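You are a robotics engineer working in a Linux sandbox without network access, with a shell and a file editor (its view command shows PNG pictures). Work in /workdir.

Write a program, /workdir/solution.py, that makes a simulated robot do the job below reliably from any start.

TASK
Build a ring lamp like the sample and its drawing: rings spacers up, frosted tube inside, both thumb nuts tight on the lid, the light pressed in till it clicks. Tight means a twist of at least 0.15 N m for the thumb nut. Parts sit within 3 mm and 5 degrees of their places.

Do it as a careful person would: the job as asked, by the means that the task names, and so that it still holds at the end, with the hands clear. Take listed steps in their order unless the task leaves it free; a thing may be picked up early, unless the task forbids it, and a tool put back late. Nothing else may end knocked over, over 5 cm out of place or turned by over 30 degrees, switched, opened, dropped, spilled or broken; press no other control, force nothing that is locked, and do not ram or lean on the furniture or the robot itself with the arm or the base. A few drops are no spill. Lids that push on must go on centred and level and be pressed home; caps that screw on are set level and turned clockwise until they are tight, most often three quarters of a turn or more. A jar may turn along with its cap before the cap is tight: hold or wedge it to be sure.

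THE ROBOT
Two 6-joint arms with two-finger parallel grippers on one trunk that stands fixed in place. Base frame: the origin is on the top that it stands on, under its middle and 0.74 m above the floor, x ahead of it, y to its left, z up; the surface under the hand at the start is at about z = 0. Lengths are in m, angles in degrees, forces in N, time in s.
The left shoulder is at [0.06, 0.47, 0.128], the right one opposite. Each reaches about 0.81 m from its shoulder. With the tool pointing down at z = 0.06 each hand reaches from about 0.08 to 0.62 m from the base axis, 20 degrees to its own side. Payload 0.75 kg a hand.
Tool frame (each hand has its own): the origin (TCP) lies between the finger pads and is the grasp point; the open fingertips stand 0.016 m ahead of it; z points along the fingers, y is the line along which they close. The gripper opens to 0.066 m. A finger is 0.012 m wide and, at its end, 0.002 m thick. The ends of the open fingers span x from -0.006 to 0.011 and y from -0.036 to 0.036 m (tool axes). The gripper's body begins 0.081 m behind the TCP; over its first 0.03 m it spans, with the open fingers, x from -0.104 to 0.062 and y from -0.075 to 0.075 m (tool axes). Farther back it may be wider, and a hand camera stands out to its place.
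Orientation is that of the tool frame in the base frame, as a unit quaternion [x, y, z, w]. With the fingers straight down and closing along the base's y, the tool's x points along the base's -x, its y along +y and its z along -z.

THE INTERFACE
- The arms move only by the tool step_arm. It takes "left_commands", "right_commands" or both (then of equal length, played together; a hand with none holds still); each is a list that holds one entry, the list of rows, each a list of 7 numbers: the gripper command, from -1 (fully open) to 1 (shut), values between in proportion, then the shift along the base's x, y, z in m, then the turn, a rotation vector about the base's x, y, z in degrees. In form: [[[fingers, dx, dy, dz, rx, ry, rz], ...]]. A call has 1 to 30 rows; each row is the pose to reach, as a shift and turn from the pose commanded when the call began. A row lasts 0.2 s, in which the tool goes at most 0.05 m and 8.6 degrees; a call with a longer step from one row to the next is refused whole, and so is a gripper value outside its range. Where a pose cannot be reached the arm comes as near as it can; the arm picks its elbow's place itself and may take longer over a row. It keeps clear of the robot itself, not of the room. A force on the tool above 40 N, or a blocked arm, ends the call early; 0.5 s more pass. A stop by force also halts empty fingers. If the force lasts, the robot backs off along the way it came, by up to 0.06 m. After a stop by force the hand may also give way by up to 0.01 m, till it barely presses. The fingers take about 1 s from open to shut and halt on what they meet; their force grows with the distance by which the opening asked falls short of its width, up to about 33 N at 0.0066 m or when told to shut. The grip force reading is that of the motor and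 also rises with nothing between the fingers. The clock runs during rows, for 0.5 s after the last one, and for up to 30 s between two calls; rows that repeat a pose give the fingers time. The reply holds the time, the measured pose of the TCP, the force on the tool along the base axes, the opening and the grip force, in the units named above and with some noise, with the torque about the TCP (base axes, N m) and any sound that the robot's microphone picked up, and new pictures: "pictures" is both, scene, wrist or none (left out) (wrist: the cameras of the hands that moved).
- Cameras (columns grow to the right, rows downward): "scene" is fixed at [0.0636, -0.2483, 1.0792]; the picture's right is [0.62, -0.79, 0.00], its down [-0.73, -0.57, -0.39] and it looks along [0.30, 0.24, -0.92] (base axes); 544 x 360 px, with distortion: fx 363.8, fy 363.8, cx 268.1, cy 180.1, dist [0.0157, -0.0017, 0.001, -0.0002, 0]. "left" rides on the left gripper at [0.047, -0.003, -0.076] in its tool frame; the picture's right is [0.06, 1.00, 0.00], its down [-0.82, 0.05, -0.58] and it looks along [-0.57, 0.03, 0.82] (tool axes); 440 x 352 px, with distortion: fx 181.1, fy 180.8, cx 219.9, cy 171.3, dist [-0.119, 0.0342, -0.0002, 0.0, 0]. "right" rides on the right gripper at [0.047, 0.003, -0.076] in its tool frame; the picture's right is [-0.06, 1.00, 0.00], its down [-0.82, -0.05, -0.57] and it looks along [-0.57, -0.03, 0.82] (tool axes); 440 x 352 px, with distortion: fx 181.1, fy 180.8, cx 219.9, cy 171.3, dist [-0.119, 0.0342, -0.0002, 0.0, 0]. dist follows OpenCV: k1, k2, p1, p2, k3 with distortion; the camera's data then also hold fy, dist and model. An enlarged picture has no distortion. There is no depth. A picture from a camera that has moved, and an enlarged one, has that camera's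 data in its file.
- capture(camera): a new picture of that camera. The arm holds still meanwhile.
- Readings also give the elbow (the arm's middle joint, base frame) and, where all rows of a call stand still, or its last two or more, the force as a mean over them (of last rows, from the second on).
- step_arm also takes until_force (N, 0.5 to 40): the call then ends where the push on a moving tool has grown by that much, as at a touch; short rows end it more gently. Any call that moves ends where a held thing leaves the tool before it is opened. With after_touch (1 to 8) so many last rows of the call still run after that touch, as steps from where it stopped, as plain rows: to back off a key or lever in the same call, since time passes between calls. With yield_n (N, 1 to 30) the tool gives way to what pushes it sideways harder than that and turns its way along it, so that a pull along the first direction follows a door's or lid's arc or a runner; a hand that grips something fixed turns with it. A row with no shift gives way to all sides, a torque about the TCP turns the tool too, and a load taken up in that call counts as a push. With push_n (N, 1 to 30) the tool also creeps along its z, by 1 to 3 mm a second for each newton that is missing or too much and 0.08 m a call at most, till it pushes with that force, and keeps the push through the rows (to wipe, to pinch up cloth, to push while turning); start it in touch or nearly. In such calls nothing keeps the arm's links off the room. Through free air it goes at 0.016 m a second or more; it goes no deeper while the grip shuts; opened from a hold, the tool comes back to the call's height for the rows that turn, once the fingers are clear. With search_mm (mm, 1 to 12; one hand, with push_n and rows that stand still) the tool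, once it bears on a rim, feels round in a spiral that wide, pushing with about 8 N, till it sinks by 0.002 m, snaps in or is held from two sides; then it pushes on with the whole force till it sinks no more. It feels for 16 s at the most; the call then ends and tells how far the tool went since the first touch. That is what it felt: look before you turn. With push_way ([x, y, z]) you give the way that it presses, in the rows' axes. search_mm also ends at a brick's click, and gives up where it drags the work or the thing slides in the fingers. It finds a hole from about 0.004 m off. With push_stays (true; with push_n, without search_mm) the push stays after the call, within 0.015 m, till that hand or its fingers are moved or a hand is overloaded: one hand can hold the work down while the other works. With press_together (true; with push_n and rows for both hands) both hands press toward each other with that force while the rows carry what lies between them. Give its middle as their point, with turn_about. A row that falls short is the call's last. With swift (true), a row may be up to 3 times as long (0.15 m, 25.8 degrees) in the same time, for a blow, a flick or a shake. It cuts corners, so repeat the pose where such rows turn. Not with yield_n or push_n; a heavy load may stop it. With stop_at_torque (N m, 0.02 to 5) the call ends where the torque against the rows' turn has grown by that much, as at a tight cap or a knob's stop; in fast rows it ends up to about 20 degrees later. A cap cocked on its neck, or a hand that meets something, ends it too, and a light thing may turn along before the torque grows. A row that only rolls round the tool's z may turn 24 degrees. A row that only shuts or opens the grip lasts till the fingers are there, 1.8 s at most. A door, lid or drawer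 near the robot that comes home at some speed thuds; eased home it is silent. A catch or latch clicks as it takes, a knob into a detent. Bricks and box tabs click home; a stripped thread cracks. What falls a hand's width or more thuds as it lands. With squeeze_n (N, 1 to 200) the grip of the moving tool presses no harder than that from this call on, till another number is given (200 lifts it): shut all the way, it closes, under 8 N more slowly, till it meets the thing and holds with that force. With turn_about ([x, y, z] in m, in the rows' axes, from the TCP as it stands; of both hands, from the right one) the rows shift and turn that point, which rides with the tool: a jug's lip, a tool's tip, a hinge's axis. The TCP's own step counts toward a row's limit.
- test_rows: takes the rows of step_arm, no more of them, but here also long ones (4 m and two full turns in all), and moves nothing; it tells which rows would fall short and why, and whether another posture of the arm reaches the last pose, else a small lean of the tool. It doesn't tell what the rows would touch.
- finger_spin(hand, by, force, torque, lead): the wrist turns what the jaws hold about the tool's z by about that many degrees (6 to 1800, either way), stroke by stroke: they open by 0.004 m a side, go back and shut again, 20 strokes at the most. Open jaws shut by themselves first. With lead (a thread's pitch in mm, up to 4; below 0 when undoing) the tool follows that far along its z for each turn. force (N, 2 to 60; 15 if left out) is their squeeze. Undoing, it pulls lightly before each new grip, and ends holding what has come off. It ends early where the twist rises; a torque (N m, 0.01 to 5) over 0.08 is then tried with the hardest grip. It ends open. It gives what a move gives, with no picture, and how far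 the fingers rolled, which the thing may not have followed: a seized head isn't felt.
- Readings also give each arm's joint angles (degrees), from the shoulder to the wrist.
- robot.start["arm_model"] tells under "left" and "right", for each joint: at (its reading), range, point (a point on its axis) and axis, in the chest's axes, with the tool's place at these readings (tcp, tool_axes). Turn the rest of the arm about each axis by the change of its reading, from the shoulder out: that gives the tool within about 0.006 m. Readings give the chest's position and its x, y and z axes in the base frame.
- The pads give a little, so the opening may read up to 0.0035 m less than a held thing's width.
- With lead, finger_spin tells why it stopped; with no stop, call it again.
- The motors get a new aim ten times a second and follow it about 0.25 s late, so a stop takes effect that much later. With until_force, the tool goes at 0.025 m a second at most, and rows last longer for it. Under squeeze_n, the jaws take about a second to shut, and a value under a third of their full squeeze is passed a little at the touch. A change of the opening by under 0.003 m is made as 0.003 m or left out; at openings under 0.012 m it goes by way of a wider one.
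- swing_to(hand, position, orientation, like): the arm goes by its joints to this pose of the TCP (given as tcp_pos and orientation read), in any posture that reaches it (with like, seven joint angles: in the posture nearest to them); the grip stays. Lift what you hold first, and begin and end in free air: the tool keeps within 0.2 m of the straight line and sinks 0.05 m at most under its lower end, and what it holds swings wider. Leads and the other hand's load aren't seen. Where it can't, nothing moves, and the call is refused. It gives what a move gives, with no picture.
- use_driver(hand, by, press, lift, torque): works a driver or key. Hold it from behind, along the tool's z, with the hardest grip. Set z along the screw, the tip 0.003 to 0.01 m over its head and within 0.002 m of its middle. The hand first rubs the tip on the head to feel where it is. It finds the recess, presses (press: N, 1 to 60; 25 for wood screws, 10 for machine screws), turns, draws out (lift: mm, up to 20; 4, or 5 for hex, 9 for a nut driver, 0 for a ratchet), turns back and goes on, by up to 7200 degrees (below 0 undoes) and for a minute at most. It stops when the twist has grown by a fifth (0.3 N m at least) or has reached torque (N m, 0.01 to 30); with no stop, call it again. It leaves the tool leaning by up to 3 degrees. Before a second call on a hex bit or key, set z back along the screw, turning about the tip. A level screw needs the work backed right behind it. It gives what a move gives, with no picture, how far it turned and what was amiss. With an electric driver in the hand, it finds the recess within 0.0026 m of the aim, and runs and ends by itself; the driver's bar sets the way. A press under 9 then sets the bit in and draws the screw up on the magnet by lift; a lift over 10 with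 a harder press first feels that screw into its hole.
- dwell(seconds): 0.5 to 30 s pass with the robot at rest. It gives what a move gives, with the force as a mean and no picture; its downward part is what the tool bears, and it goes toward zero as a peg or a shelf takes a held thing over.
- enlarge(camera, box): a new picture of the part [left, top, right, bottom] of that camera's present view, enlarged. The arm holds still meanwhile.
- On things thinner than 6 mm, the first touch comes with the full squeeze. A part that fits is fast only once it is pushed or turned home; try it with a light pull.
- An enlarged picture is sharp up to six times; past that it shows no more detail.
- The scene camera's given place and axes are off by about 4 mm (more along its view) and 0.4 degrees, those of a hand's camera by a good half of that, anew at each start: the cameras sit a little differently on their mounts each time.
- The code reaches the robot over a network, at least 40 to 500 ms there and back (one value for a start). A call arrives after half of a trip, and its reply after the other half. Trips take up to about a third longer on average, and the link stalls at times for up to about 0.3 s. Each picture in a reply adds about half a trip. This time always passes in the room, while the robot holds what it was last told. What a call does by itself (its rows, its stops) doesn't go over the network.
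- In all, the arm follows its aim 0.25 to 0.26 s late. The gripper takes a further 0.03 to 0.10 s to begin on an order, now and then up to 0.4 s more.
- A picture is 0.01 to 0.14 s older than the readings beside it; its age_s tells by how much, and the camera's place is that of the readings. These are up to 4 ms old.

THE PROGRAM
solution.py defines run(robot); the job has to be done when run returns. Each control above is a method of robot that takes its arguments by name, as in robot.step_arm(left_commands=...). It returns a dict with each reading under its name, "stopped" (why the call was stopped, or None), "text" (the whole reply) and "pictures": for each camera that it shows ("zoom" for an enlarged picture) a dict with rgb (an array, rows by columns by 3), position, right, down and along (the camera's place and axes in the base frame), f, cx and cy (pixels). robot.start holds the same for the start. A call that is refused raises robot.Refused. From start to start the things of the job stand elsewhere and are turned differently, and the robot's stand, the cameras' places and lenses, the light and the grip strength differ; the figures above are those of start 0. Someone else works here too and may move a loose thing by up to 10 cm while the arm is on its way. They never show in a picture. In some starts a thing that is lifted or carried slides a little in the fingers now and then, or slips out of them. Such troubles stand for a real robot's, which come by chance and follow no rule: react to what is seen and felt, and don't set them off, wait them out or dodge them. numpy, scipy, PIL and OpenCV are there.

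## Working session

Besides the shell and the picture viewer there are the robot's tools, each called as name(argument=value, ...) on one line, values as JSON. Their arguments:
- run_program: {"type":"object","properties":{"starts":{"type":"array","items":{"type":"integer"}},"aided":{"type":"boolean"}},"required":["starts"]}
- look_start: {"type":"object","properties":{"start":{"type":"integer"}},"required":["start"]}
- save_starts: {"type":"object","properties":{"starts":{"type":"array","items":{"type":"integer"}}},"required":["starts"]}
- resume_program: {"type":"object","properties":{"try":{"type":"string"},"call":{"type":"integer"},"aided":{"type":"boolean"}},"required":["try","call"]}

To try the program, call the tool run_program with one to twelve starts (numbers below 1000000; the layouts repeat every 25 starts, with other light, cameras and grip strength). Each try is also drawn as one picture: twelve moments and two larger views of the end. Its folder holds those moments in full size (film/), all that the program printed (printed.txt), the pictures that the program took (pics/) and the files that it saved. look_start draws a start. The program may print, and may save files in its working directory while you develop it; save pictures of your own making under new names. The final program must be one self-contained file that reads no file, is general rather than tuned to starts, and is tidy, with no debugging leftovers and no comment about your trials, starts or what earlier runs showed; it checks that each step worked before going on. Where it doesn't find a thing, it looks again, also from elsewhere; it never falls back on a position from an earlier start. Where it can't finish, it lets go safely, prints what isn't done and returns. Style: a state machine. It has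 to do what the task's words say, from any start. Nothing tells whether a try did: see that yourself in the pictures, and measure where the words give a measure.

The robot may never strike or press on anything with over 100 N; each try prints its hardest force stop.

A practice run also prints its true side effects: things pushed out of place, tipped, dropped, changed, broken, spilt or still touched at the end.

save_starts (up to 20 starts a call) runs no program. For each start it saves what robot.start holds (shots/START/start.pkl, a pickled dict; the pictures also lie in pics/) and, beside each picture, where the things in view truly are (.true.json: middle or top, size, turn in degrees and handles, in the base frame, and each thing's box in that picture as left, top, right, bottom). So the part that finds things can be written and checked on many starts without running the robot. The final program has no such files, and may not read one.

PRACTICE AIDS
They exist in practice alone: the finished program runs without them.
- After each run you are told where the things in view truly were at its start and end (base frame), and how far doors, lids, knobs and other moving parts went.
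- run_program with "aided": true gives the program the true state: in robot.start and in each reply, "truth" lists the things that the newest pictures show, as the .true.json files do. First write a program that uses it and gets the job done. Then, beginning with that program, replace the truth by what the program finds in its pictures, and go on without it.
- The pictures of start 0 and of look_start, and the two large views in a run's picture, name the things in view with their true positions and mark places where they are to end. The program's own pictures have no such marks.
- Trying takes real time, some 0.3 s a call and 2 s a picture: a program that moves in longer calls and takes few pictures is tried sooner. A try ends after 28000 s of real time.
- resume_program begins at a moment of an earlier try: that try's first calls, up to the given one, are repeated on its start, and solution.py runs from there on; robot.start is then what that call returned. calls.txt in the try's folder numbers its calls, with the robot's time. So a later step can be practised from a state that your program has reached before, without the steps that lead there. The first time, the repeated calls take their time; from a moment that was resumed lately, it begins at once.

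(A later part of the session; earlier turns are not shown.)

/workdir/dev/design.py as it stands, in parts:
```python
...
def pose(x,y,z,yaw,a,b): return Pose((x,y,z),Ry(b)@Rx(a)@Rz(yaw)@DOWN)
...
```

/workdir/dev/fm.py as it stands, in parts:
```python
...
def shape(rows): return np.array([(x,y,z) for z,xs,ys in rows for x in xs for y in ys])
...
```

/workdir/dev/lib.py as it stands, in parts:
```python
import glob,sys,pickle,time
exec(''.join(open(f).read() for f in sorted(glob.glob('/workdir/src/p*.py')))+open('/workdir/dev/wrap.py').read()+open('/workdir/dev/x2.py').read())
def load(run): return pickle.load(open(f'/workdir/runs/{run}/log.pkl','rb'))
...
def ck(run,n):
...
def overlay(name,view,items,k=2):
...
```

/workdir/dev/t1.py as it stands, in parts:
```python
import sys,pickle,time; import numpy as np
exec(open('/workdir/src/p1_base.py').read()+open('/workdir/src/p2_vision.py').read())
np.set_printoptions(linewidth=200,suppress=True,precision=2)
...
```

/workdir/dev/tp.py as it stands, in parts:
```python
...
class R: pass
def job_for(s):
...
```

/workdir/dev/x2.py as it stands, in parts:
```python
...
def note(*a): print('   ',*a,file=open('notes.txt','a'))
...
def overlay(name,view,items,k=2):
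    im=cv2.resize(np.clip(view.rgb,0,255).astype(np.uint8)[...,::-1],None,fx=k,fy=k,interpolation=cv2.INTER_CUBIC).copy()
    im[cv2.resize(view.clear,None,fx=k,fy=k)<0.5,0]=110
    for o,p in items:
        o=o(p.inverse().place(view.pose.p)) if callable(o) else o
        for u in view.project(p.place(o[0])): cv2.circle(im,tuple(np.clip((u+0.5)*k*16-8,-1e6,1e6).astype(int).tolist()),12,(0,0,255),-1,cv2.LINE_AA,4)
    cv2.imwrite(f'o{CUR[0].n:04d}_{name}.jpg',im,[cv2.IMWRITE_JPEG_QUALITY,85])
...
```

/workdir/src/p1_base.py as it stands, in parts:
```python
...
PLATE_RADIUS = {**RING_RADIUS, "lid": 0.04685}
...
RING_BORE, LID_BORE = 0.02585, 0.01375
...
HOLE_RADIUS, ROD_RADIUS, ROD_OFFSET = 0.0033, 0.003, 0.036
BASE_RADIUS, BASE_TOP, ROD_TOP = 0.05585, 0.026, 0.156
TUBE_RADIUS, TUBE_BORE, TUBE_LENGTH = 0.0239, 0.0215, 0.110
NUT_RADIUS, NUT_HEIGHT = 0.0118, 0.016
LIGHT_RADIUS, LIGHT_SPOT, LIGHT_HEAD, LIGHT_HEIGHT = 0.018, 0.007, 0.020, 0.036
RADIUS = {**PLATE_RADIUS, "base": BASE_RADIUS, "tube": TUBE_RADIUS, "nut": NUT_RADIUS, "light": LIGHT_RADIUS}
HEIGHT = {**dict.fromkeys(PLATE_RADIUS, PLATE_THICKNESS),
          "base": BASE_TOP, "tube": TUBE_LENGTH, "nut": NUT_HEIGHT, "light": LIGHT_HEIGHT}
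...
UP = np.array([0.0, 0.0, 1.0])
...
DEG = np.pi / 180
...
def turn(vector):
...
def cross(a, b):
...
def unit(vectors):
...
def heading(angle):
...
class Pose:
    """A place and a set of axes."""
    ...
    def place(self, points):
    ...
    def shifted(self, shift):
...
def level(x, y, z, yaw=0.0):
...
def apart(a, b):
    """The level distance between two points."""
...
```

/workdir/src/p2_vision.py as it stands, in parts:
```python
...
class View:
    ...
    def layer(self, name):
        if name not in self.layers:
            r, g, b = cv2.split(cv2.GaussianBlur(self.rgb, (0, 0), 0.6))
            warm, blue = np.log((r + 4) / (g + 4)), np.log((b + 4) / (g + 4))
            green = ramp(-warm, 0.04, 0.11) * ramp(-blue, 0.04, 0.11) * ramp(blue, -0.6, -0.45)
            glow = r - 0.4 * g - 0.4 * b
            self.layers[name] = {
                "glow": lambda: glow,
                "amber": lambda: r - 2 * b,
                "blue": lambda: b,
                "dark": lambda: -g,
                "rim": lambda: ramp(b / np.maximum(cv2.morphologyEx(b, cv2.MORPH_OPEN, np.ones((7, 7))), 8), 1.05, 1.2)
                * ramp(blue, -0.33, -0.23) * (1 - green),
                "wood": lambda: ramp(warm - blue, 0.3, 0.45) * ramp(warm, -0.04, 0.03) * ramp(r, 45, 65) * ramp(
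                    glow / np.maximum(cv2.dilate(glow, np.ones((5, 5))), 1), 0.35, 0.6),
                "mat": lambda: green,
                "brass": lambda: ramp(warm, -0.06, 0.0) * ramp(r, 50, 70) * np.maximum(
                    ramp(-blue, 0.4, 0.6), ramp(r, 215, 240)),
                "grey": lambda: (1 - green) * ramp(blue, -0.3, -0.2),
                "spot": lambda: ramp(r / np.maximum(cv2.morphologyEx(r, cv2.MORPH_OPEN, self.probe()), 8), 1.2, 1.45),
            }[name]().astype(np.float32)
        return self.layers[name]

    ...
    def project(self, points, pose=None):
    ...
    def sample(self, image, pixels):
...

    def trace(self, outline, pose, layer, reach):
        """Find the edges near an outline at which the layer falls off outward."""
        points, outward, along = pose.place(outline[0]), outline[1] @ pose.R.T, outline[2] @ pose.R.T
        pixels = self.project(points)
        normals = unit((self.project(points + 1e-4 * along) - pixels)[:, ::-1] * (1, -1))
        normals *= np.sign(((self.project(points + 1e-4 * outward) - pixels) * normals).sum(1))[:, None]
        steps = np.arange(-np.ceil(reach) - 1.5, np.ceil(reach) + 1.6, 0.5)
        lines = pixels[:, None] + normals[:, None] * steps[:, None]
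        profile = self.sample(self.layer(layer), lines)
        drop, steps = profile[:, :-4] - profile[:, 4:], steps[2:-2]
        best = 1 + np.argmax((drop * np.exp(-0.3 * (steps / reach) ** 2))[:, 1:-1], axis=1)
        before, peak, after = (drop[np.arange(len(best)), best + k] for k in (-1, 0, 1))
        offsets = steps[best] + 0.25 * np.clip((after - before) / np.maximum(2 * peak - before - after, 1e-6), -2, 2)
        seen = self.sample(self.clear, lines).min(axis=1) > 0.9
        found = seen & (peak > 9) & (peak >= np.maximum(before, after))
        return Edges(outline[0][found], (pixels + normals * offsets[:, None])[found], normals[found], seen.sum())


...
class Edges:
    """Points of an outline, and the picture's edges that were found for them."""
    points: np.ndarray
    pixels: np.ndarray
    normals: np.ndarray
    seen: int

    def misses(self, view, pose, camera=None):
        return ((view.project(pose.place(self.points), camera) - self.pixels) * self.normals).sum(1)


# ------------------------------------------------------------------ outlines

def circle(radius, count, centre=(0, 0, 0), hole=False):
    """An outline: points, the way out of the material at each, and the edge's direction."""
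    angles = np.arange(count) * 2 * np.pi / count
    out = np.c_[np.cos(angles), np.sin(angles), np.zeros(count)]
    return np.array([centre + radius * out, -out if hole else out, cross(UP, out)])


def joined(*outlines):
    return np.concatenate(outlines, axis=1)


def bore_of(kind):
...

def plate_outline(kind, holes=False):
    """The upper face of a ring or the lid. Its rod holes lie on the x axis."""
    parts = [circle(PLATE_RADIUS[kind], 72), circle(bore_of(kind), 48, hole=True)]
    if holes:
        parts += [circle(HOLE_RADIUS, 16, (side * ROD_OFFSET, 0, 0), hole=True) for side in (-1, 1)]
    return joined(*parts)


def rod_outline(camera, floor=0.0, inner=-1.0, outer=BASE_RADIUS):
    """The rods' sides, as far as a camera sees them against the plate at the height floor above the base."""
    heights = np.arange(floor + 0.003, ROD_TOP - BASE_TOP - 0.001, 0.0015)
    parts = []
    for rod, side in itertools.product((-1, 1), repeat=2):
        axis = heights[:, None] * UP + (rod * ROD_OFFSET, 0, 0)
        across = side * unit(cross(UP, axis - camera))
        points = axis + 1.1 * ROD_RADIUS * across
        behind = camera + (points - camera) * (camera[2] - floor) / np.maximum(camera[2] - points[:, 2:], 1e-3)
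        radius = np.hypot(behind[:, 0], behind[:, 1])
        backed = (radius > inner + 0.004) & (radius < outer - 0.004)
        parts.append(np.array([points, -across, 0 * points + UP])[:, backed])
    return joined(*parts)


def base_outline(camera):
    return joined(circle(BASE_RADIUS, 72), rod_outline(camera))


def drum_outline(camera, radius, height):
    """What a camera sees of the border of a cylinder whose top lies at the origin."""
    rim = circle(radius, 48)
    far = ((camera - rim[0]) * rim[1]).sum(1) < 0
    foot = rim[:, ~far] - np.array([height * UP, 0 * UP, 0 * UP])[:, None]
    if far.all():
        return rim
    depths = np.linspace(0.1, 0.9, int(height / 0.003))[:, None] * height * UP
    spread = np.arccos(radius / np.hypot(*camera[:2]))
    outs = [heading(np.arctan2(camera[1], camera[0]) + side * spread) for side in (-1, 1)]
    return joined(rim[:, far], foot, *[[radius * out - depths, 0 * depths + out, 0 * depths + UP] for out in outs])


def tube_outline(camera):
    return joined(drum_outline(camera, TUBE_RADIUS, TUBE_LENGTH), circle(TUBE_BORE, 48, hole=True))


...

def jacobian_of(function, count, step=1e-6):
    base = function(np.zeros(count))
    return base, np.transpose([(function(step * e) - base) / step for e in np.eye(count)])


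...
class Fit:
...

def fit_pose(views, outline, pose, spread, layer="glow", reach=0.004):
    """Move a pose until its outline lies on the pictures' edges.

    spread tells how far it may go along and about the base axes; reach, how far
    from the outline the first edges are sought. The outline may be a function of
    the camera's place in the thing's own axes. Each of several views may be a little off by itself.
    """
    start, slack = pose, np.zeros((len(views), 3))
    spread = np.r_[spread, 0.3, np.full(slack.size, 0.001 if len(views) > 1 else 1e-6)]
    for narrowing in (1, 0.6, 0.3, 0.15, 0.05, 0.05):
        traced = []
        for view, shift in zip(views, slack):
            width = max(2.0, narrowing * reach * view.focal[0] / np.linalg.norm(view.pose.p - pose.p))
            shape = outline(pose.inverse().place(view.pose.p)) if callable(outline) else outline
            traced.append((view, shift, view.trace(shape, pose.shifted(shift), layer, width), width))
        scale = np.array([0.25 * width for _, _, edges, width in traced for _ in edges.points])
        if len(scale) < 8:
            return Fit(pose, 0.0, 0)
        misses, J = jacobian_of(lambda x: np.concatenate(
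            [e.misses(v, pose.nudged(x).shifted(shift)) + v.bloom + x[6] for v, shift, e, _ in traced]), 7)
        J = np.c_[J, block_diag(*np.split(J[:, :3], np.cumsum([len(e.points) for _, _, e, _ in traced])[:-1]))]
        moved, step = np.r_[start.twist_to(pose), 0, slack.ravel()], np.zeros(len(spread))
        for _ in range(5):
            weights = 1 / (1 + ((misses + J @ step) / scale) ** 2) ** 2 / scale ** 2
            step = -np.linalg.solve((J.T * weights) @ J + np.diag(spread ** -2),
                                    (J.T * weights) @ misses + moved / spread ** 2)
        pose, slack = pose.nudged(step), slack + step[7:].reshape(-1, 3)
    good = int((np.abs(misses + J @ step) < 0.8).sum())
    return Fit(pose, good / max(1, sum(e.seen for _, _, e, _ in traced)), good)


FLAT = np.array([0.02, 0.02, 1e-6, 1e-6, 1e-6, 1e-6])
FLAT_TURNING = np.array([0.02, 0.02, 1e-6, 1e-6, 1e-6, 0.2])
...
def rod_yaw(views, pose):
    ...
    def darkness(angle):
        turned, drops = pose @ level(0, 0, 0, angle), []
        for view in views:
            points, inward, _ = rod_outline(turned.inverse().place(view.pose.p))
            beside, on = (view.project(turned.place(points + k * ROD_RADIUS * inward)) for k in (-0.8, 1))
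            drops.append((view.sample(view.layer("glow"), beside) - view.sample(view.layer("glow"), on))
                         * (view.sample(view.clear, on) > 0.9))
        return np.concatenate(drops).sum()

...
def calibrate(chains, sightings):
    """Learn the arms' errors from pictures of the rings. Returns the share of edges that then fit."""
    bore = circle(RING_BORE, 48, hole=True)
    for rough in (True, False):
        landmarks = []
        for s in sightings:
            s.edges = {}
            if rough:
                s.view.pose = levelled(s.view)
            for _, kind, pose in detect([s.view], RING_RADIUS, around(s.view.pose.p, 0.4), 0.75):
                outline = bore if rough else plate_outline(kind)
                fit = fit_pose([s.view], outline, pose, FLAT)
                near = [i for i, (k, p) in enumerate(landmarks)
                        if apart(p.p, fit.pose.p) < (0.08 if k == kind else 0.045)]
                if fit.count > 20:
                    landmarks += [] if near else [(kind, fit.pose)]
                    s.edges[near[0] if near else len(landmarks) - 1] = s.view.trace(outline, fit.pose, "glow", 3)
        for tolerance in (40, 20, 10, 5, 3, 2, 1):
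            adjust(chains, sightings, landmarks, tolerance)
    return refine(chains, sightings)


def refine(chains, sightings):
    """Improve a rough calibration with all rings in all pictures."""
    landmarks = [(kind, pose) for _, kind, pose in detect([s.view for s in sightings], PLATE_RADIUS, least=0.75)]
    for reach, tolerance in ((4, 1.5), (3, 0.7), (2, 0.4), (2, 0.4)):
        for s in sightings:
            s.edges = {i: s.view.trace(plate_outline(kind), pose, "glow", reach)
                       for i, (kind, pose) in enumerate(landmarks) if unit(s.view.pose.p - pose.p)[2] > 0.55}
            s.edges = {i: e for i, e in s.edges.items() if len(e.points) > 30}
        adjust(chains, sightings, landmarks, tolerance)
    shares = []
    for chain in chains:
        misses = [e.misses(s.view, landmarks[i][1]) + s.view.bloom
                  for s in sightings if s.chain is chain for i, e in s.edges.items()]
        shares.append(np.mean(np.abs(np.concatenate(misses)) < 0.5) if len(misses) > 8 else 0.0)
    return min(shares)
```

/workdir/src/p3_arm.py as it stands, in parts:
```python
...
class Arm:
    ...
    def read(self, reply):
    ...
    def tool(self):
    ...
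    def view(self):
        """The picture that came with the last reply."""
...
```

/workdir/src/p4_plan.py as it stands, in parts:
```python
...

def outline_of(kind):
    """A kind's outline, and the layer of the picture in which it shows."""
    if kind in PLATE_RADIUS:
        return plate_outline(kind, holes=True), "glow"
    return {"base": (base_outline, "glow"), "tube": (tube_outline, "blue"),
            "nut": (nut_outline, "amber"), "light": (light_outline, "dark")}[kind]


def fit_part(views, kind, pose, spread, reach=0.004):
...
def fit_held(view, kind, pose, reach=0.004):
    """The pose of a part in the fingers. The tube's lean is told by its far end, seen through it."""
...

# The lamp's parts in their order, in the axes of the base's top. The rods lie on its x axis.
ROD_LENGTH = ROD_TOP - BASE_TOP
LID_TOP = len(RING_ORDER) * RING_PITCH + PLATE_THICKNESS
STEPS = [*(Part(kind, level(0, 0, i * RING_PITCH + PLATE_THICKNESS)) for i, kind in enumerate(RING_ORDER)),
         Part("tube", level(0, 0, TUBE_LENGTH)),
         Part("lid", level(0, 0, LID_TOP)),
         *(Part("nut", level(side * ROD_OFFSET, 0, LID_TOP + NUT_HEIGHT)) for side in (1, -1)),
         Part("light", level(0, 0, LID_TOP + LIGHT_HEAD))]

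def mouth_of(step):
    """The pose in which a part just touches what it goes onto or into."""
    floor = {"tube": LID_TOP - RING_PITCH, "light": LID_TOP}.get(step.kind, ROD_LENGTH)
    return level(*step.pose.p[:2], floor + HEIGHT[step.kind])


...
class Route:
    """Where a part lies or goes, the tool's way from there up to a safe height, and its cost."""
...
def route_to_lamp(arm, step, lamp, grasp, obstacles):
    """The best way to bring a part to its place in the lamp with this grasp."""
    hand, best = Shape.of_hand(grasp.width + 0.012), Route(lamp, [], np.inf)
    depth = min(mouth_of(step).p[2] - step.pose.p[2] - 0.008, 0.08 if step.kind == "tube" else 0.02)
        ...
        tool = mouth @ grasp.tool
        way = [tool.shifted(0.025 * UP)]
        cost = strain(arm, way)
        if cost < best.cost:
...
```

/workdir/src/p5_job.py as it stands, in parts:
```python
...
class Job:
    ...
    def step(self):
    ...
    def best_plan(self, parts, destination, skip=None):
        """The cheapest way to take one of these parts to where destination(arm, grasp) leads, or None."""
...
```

```bash
cd /workdir; cat > dev/crop.py <<'E'
# crop.py out scale half files... : crop round the red overlay dots
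import sys,cv2,numpy as np
out,k,h=sys.argv[1],float(sys.argv[2]),int(sys.argv[3]); T=[]
for f in sys.argv[4:]:
    im=cv2.imread(f); m=(im[...,2]>190)&(im[...,1]<70)&(im[...,0]<70)
    y,x=(np.argwhere(m).mean(0) if m.any() else np.array(im.shape[:2])/2).astype(int)
    c=cv2.getRectSubPix(im,(2*h,2*h),(float(x),float(y))); c=cv2.resize(c,None,fx=k,fy=k,interpolation=cv2.INTER_CUBIC)
    cv2.putText(c,f.split('/')[-1][:-4],(3,12),0,0.4,(255,255,255),1); T.append(c)
n=min(4,len(T)); T+= [0*T[0]]*(-len(T)%n)
cv2.imwrite(out,np.vstack([np.hstack(T[i:i+n]) for i in range(0,len(T),n)]))
E
d=runs/034_start5; python dev/crop.py out/a.png 2 70 $d/o0487_look11.jpg $d/o0498_held11.jpg $d/o0573_look11.jpg $d/o0611_look11.jpg $d/o0404_nut10.jpg $d/o0433_nut10.jpg $d/o0468_nut10.jpg $d/o0473_nut10.jpg
```

```text
(no output)
```

View /workdir/out/a.png

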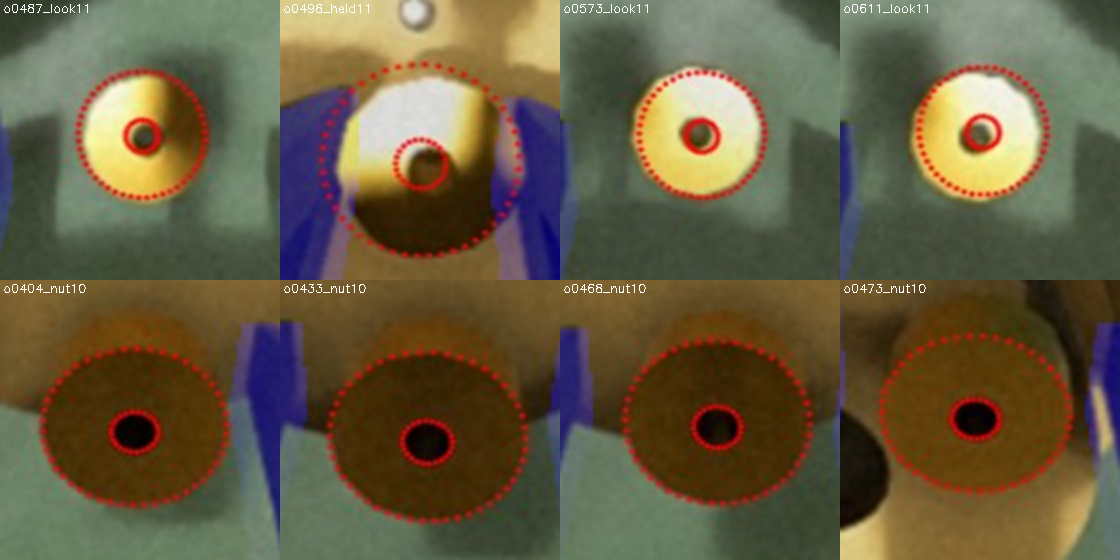

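```bash
cd /workdir; python - <<'E'
s=open('src/p2_vision.py').read()
s=s.replace('''                "amber": lambda: r - 2 * b,
''','''                "colour": lambda: np.array([r, g, b]),
''')
s=s.replace('''        """Find the edges near an outline at which the layer falls off outward."""''','''        """Find the edges near an outline at which the layer falls off outward, or the colour changes in any way."""''')
s=s.replace('''        profile = self.sample(self.layer(layer), lines)
        drop, steps = profile[:, :-4] - profile[:, 4:], steps[2:-2]
''','''        profile = np.array([self.sample(plane, lines) for plane in self.layer(layer).reshape(-1, *self.clear.shape)])
        drop, steps = profile[..., :-4] - profile[..., 4:], steps[2:-2]
        drop = np.linalg.norm(drop, axis=0) if layer == "colour" else drop[0]
''')
open('src/p2_vision.py','w').write(s)
s=open('src/p4_plan.py').read()
s=s.replace('(nut_outline, "amber")','(nut_outline, "colour")')
open('src/p4_plan.py','w').write(s)
E
cat > dev/n1.py <<'E'
__name__='x'; exec(open('/workdir/dev/lib.py').read())
import os
rng=np.random.default_rng(0); files=[]
for d in sorted(glob.glob('/workdir/runs/0[23]*')):
    run=os.path.basename(d); js=[f for f in sorted(os.listdir(d)) if f.endswith('.jpg') and any(k in f for k in('look10','look11','held10','held11','nut10'))]
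    if not js: continue
    log=load(run); cks=sorted(glob.glob(d+'/ck_*.pkl'))
    if not cks: continue
    job=ck(run,int(cks[0][-8:-4])); first=int(open(d+'/notes.txt').readline().split(']')[0][1:])
    nuts=[f for f in js if 'nut' in f]; js=[f for f in js if 'nut' not in f]+nuts[::5]
    for f in js:
        n=int(f[1:5])-first
        r=log[n][2]
        if 'truth' not in r or not r.get('pictures'): continue
        a=[a for a in job.arms if a.hand in r['pictures']][0]; a.read(r); v=a.view()
        T=[np.array(t['centre'])+(0,0,0.008) for t in r['truth'] if t['name']=='thumb nut']
        if not T: continue
        p=min(T,key=lambda c:np.linalg.norm(c-a.tool.p))+(0.005,0.002,0)
        sp=[0.01,0.01,0.005 if 'held' in f else 0.002,1e-6,1e-6,1e-6]
        F=[fit_part([v],'nut',Pose(p+rng.normal(0,0.0015,3)),sp) for _ in range(6)]
        P=np.array([x.pose.p for x in F]); miss=fit_part([v],'nut',Pose(p+(0.02,0.025,0)),sp)
        print(run,f,(np.median(P,0)-p)*1e3,P.std(0)*1e3,np.array([x.share for x in F]),'false',round(miss.share,2))
        nm=f'n{run[:3]}_{f[1:-4]}'; overlay(nm,v,[(nut_outline,F[0].pose)]); files.append(f'/workdir/out/{nm}.png')
open('/workdir/out/files.txt','w').write(' '.join(files))
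E
python dev/n1.py
```

```text
024_start5 o0396_look10.jpg [-0.2  -1.03  0.3 ] [0.04 0.05 0.2 ] [0.9  0.9  0.96 0.93 0.97 0.93] false 0.0
025_start5 o0384_look10.jpg [-0.09 -0.99  0.51] [0.02 0.03 0.08] [0.89 0.9  0.9  0.92 0.93 0.89] false 0.19
025_start5 o0393_held10.jpg [-0.43  0.49  1.45] [1.79 0.97 0.23] [0.89 0.   0.89 0.89 0.89 0.89] false 0.0
025_start5 o0397_held10.jpg [ 1.13 -1.38 -0.66] [2.09 3.21 4.78] [0.44 0.91 0.85 0.87 0.85 0.42] false 0.0
025_start5 o0398_held10.jpg [ 0.32 -0.81 -0.35] [1.82 2.4  3.67] [0.83 0.89 0.4  0.87 0.87 0.83] false 0.0
026_start5 o0393_held10.jpg [ 0.24 -0.18  1.11] [1.77 2.53 3.5 ] [0.35 0.8  0.83 0.8  0.8  0.85] false 0.0
027_start5 o0393_held10.jpg [ 0.14 -0.04  1.26] [0.44 0.76 1.64] [0.22 0.83 0.85 0.83 0.78 0.72] false 0.0
033_start5 o0404_nut10.jpg [ 0.07 -0.46  0.34] [1.52 1.56 0.05] [0.91 0.91 0.88 0.91 0.18 0.91] false 0.0
033_start5 o0449_nut10.jpg [ 0.45 -0.02 -0.57] [0.01 0.05 0.1 ] [0.9  0.83 0.85 0.85 0.85 0.86] false 0.0
034_start5 o0487_look11.jpg [ 0.89 -1.27 -0.54] [0.07 0.04 0.48] [0.93 0.89 0.94 0.97 0.88 0.94] false 0.0
034_start5 o0498_held11.jpg [ 0.86 -1.3   1.6 ] [0.01 0.05 0.16] [0.74 0.76 0.78 0.7  0.74 0.72] false 0.0
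034_start5 o0573_look11.jpg [ 0.84 -1.12  0.53] [0.03 2.09 0.75] [0.92 0.99 0.96 0.97 0.21 0.96] false 0.15
034_start5 o0611_look11.jpg [ 0.7  -1.46 -0.04] [1.87 0.72 1.11] [0.94 0.14 0.94 0.93 0.94 0.94] false 0.0
034_start5 o0404_nut10.jpg [-0.01 -0.49  0.15] [0.59 1.55 0.67] [0.92 0.21 0.88 0.86 0.88 0.86] false 0.0
034_start5 o0450_nut10.jpg [-0.29 -1.09 -0.24] [0.   0.04 0.07] [0.88 0.93 0.92 0.92 0.9  0.92] false 0.0
```

```bash
cd /workdir; cat > dev/l1.py <<'E'
import sys; sys.argv=sys.argv[:1]+[]; exec(open('/workdir/dev/tp.py').read())
for s in range(25):
    j=job_for(s); L=[p for p in j.loose if p.kind=='light'][0]; out=[]; t=time.time()
    for done in (0,):
        j.done=done
        P=j.best_plan([L],lambda arm,grasp: Route(L.pose,[L.pose],0))
        out.append('none' if not P else f"{P.arm.hand[0]} lean {np.arcsin(P.grasp.tool.R[2,0])/DEG:.0f} cost {P.source.cost:.1f}")
    near=sorted((round(1e3*(apart(p.pose.p,L.pose.p)-RADIUS[p.kind])),p.kind) for p in j.loose if p is not L)[:2]
    print(s,round(time.time()-t),'lamp',(j.lamp.p[:2]*1e3).round(),'light',(L.pose.p[:2]*1e3).round(),out,near,flush=True)
E
timeout 560 python dev/l1.py
```

```text
0 1 lamp [351.   8.] light [494.  55.] ['l lean 15 cost 0.4'] [(67, 'widest'), (72, 'large')]
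1 2 lamp [322.   8.] light [446.  68.] ['l lean -5 cost 0.2'] [(65, 'widest'), (164, 'small')]
2 1 lamp [355.  26.] light [473.  46.] ['l lean 10 cost 0.5'] [(90, 'widest'), (141, 'large')]
3 1 lamp [358.  23.] light [509.  28.] ['l lean -30 cost 0.3'] [(102, 'widest'), (150, 'large')]
4 2 lamp [359.   9.] light [481.   9.] ['l lean -25 cost 0.3'] [(108, 'large'), (112, 'widest')]
5 1 lamp [345.  33.] light [477. -44.] ['r lean 5 cost 0.8'] [(64, 'large'), (181, 'widest')]
6 1 lamp [351.  23.] light [500.  50.] ['l lean 10 cost 2.1'] [(85, 'widest'), (139, 'large')]
7 1 lamp [360.   2.] light [490. -23.] ['r lean 15 cost 0.7'] [(101, 'large'), (135, 'widest')]
8 2 lamp [368.  35.] light [477. -15.] ['r lean -20 cost 0.6'] [(66, 'large'), (152, 'widest')]
9 1 lamp [351.   9.] light [477.  47.] ['l lean 10 cost 0.6'] [(77, 'widest'), (141, 'large')]
10 2 lamp [362.  35.] light [453. -61.] ['r lean -5 cost 0.2'] [(57, 'large'), (180, 'small')]
11 1 lamp [364.  21.] light [486.  31.] ['l lean -20 cost 0.6'] [(91, 'widest'), (112, 'large')]
12 1 lamp [356.   5.] light [490. -51.] ['r lean 10 cost 0.7'] [(64, 'large'), (163, 'widest')]
13 2 lamp [356.  27.] light [464.  43.] ['l lean -15 cost 0.3'] [(94, 'widest'), (126, 'large')]
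14 1 lamp [349.  24.] light [477.  -9.] ['r lean 15 cost 0.8'] [(72, 'large'), (143, 'widest')]
15 1 lamp [335.  30.] light [504.  58.] ['l lean 15 cost 1.8'] [(67, 'widest'), (141, 'large')]
16 2 lamp [326.  19.] light [426.  43.] ['l lean -5 cost 0.2'] [(101, 'widest'), (127, 'large')]
17 1 lamp [329.  21.] light [352. -78.] ['r lean 0 cost 0.1'] [(59, 'small'), (72, 'large')]
18 0 lamp [358.   2.] light [479.  22.] ['l lean 15 cost 0.6'] [(100, 'widest'), (129, 'large')]
19 1 lamp [345.  21.] light [494.  -3.] ['r lean 20 cost 0.7'] [(115, 'large'), (151, 'widest')]
20 1 lamp [328.  31.] light [471. -40.] ['r lean 5 cost 0.8'] [(38, 'large'), (174, 'widest')]
21 3 lamp [343.  30.] light [458. -31.] ['r lean -5 cost 0.7'] [(64, 'large'), (165, 'widest')]
22 2 lamp [325.   2.] light [442.  53.] ['l lean -5 cost 0.2'] [(67, 'widest'), (166, 'large')]
23 3 lamp [320.  11.] light [429. -12.] ['r lean -10 cost 0.3'] [(65, 'large'), (140, 'widest')]
24 1 lamp [364.   4.] light [472.  33.] ['l lean 15 cost 0.8'] [(57, 'widest'), (137, 'large')]
```

```bash
cd /workdir; python - <<'E'
s=open('src/p2_vision.py').read()
def rep(a,b,n=1):
    global s
    assert s.count(a)>=1,a
    s=s.replace(a,b)
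rep('''    def trace(self, outline, pose, layer, reach):
        """Find the edges near an outline at which the layer falls off outward, or the colour changes in any way."""
        points, outward, along = pose.place(outline[0]), outline[1] @ pose.R.T, outline[2] @ pose.R.T
''','''    def trace(self, outline, pose, reach):
        """Find the picture's edges within so many pixels of an outline."""
        found = [self.trace_curve(curve, pose, layer, reach) for layer, curve in outline.items()]
        return Edges(*map(np.concatenate, zip(*found)))

    def trace_curve(self, curve, pose, layer, reach):
        """Seek across a curve for where the layer falls off outward, or the colour changes in any way."""
        points, outward, along = pose.place(curve[0]), curve[1] @ pose.R.T, curve[2] @ pose.R.T
''')
rep('''        return Edges(outline[0][found], (pixels + normals * offsets[:, None])[found], normals[found], seen.sum())''',
    '''        return curve[0][found], (pixels + normals * offsets[:, None])[found], normals[found], seen''')
rep("    seen: int\n","    seen: np.ndarray\n")
rep('''# ------------------------------------------------------------------ outlines

''','''# ------------------------------------------------------------------ outlines
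# An outline names, for each layer of a picture, the curves that show in it.

''')
rep('"""An outline: points,','"""A curve: points,')
rep('''def joined(*outlines):
    return np.concatenate(outlines, axis=1)
''','''def joined(*curves):
    return np.concatenate(curves, axis=1)


def moved(curve, shift):
    return np.array([curve[0] + shift, curve[1], curve[2]])
''')
i=s.index('def plate_outline'); j=s.index('def jacobian_of')
s=s[:i]+'''def plate_outline(kind, holes=False):
    """The upper face of a ring or the lid. Its rod holes lie on the x axis."""
    curves = [circle(PLATE_RADIUS[kind], 72), circle(bore_of(kind), 48, hole=True)]
    if holes:
        curves += [circle(HOLE_RADIUS, 16, (side * ROD_OFFSET, 0, 0), hole=True) for side in (-1, 1)]
    return {"glow": joined(*curves)}


def rod_sides(camera, floor=0.0, inner=-1.0, outer=BASE_RADIUS, rods=(-1, 1)):
    """The rods' sides, as far as a camera sees them against the plate at the height floor above the base."""
    heights = np.arange(floor + 0.003, ROD_LENGTH - 0.001, 0.0015)
    curves = [np.zeros((3, 0, 3))]
    for rod, side in itertools.product(rods, (-1, 1)):
        axis = heights[:, None] * UP + (rod * ROD_OFFSET, 0, 0)
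        across = side * unit(cross(UP, axis - camera))
        points = axis + 1.1 * ROD_RADIUS * across
        behind = camera + (points - camera) * (camera[2] - floor) / np.maximum(camera[2] - points[:, 2:], 1e-3)
        radius = np.hypot(behind[:, 0], behind[:, 1])
        backed = (radius > inner + 0.004) & (radius < outer - 0.004)
        curves.append(np.array([points, -across, 0 * points + UP])[:, backed])
    return joined(*curves)


def base_outline(camera):
    return {"glow": joined(circle(BASE_RADIUS, 72), rod_sides(camera))}


def drum_border(camera, radius, height):
    """What a camera sees of the border of a cylinder whose top lies at the origin."""
    rim = circle(radius, 48)
    far = ((camera - rim[0]) * rim[1]).sum(1) < 0
    if far.all():
        return rim
    depths = np.linspace(0.1, 0.9, int(height / 0.003))[:, None] * height * UP
    spread = np.arccos(radius / np.hypot(*camera[:2]))
    outs = [heading(np.arctan2(camera[1], camera[0]) + side * spread) for side in (-1, 1)]
    return joined(rim[:, far], moved(rim[:, ~far], -height * UP),
                  *[[radius * out - depths, 0 * depths + out, 0 * depths + UP] for out in outs])


def tube_outline(camera):
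    return {"blue": joined(drum_border(camera, TUBE_RADIUS, TUBE_LENGTH), circle(TUBE_BORE, 48, hole=True))}


def light_outline(camera):
    head = moved(drum_border(camera + 0.001 * UP, LIGHT_RADIUS, LIGHT_HEAD - 0.001), -0.001 * UP)
    return {"dark": joined(head, circle(LIGHT_SPOT, 32, hole=True))}


NUT_FACE = joined(circle(NUT_RADIUS, 48), circle(ROD_RADIUS, 24, hole=True))
OUTLINES = {**{kind: plate_outline(kind, holes=True) for kind in PLATE_RADIUS},
            "base": base_outline, "tube": tube_outline, "nut": {"colour": NUT_FACE}, "light": light_outline}


'''+s[j:]
rep('def fit_pose(views, outline, pose, spread, layer="glow", reach=0.004):','def fit_pose(views, outline, pose, spread, reach=0.004):')
rep('view.trace(shape, pose.shifted(shift), layer, width)','view.trace(shape, pose.shifted(shift), width)')
rep('''sum(e.seen for _, _, e, _ in traced)), good)
''','''sum(e.seen.sum() for _, _, e, _ in traced)), good)


def seek(views, outline, pose, spread, radius):
    """Like fit_pose, for a thing that may lie this far off: it starts from places all round, the nearest first."""
    best = Fit(pose, 0.0, 0)
    for k in range(int((radius / 0.002) ** 2) + 1):
        fit = fit_pose(views, outline, pose.shifted(0.002 * np.sqrt(k) * heading(2.4 * k)), spread)
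        best = max(best, fit, key=lambda f: f.count)
        if best.share > 0.65:
            break
    return best
''')
rep('points, inward, _ = rod_outline(','points, inward, _ = rod_sides(')
rep('bore = circle(RING_BORE, 48, hole=True)','bore = {"glow": circle(RING_BORE, 48, hole=True)}')
rep('s.view.trace(outline, fit.pose, "glow", 3)','s.view.trace(outline, fit.pose, 3)')
rep('s.view.trace(plate_outline(kind), pose, "glow", reach)','s.view.trace(plate_outline(kind), pose, reach)')
open('src/p2_vision.py','w').write(s)

s=open('src/p1_base.py').read()
rep('BASE_RADIUS, BASE_TOP, ROD_TOP = 0.05585, 0.026, 0.156\n','BASE_RADIUS, BASE_TOP, ROD_LENGTH = 0.05585, 0.026, 0.130\n')
open('src/p1_base.py','w').write(s)

s=open('src/p4_plan.py').read()
i=s.index('def outline_of'); j=s.index('# The lamp\'s parts in their order')
s=s[:i]+'''def fit_held(view, kind, pose):
    """The pose of a part in the fingers. The tube's lean is told by its far end, seen through it."""
    turning = 0.1 if kind in PLATE_RADIUS else 1e-6
    top = seek([view], OUTLINES[kind], pose, [0.01, 0.01, 0.005, turning, turning, turning], 0.008)
    if kind != "tube":
        return top
    foot = fit_pose([view], {"dark": TUBE_END}, top.pose @ level(0, 0, -TUBE_LENGTH), FLAT, 0.012)
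    axes = turn(cross(top.pose.R[:, 2], unit(top.pose.p - foot.pose.p))) @ top.pose.R
    note("foot", round(foot.share, 2))  # dev
    return Fit(Pose(top.pose.p, axes), top.share, top.count) if foot.share > 0.55 else top


'''+s[j:]
rep('ROD_LENGTH = ROD_TOP - BASE_TOP\n','')
rep('''def mouth_of(step):''','''def lamp_outline(steps):
    """The lamp with these parts on it: its uppermost plate, and its rods or the nuts on them."""
    plate = ([None] + [step for step in steps if step.kind in PLATE_RADIUS])[-1]
    nuts = [step.pose.p for step in steps if step.kind == "nut"]
    rods = (1, -1)[len(nuts):]
    ends = joined(*[moved(NUT_FACE, nut) for nut in nuts],
                  *[circle(ROD_RADIUS, 16, (rod * ROD_OFFSET, 0, ROD_LENGTH)) for rod in rods])

    def outline(camera):
        if not plate:
            return {**base_outline(camera), "colour": ends}
        inner, outer, height = bore_of(plate.kind), PLATE_RADIUS[plate.kind], plate.pose.p[2]
        face = circle(outer, 72) if len(steps) == len(STEPS) else plate_outline(plate.kind)["glow"]
        if plate is STEPS[0]:
            face = face[:, ((camera - face[0]) * face[1]).sum(1) > 0.015]
        return {"glow": joined(moved(face, height * UP), rod_sides(camera, height, inner, outer, rods)), "colour": ends}

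    return outline


def fit_lamp(views, steps, pose):
    """The pose of the lamp, which may have been shoved and turned a little."""
    outline = lamp_outline(steps)
    pose = seek(views, outline, pose, FLAT_TURNING, 0.02).pose
    fits = {angle: fit_pose(views, outline, pose @ level(0, 0, 0, angle * DEG), FLAT_TURNING)
            for angle in range(-24, 25, 3)}
    return fits[max(fits, key=lambda angle: fits[angle].count - abs(angle) / 3)]


def mouth_of(step):''')
rep('''        way = [tool.shifted(0.025 * UP)]
''','''        way = [tool.shifted((ROD_LENGTH + 0.025 + HEIGHT[step.kind] - mouth_of(step).p[2]) * UP)]
''')
open('src/p4_plan.py','w').write(s)
s=open('src/p2_vision.py').read()
rep('''def tube_outline(camera):
    return {"blue": joined(drum_border(camera, TUBE_RADIUS, TUBE_LENGTH), circle(TUBE_BORE, 48, hole=True))}''','''def tube_outline(camera):
    return {"blue": joined(drum_border(camera, TUBE_RADIUS, TUBE_LENGTH), TUBE_END)}''')
rep('NUT_FACE = joined','TUBE_END = circle(TUBE_BORE, 48, hole=True)\nNUT_FACE = joined')
open('src/p2_vision.py','w').write(s)
for f in ('dev/x2.py','dev/lib.py'):
    s=open(f).read()
    rep('        for u in view.project(p.place(o[0]))','        o=joined(*o.values()) if isinstance(o,dict) else o\n        for u in view.project(p.place(o[0]))')
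    open(f,'w').write(s)
E
cat dev/v2.py; grep -n ROD_TOP src/*.py
```

```text
__name__='x'; exec(open('/workdir/dev/lib.py').read())
import re,os
def note(*a): pass
def overlay(*a,**k): pass
def inspections(run):
    L=load(run); txt=open(f'runs/{run}/notes.txt').read(); cks=sorted(int(f[3:7]) for f in os.listdir(f'runs/{run}') if f.startswith('ck_'))
    off=int(re.match(r'\[(\d+)\]',txt).group(1))
    for m in re.finditer(r'\[(\d+)\] t=\d+ step (\d+) inspect',txt):
        n=int(m.group(1)); j=ck(run,max(c for c in cks if c<=n)); vs=[]
        while len(vs)<2 and n+1-off<len(L):
            n+=1; r=L[n-off][2]
            if r.get('pictures'):
                a=j.arms[list(r['pictures'])[0]=='right']; a.read(r); vs.append(a.view())
        if len(vs)<2: continue
        T=[t for t in r.get('truth',[]) if t['name']=='lamp base']
        yield j,a,vs,T[0] if T else None
if __name__=='x' and len(sys.argv)>1 and sys.argv[0].endswith('v2.py'):
  for run in sys.argv[1:]:
    print(run); rows=[]
    for j,a,vs,T in inspections(run):
        f=j.fit_lamp(vs,FLAT_TURNING); d=(f.pose.yaw/DEG-T['yaw']+90)%180-90
        rows.append(f"{j.done}{a.hand[0]} {(f.pose.p[0]-T['centre'][0])*1e3:.1f} {(f.pose.p[1]-T['centre'][1])*1e3:.1f} {d:.1f}° s{f.share:.2f}")
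    print(' | '.join(rows))
src/p5_job.py:243:        return self.bring if self.plan.target.pose.p[2] > ROD_TOP else self.shift
```

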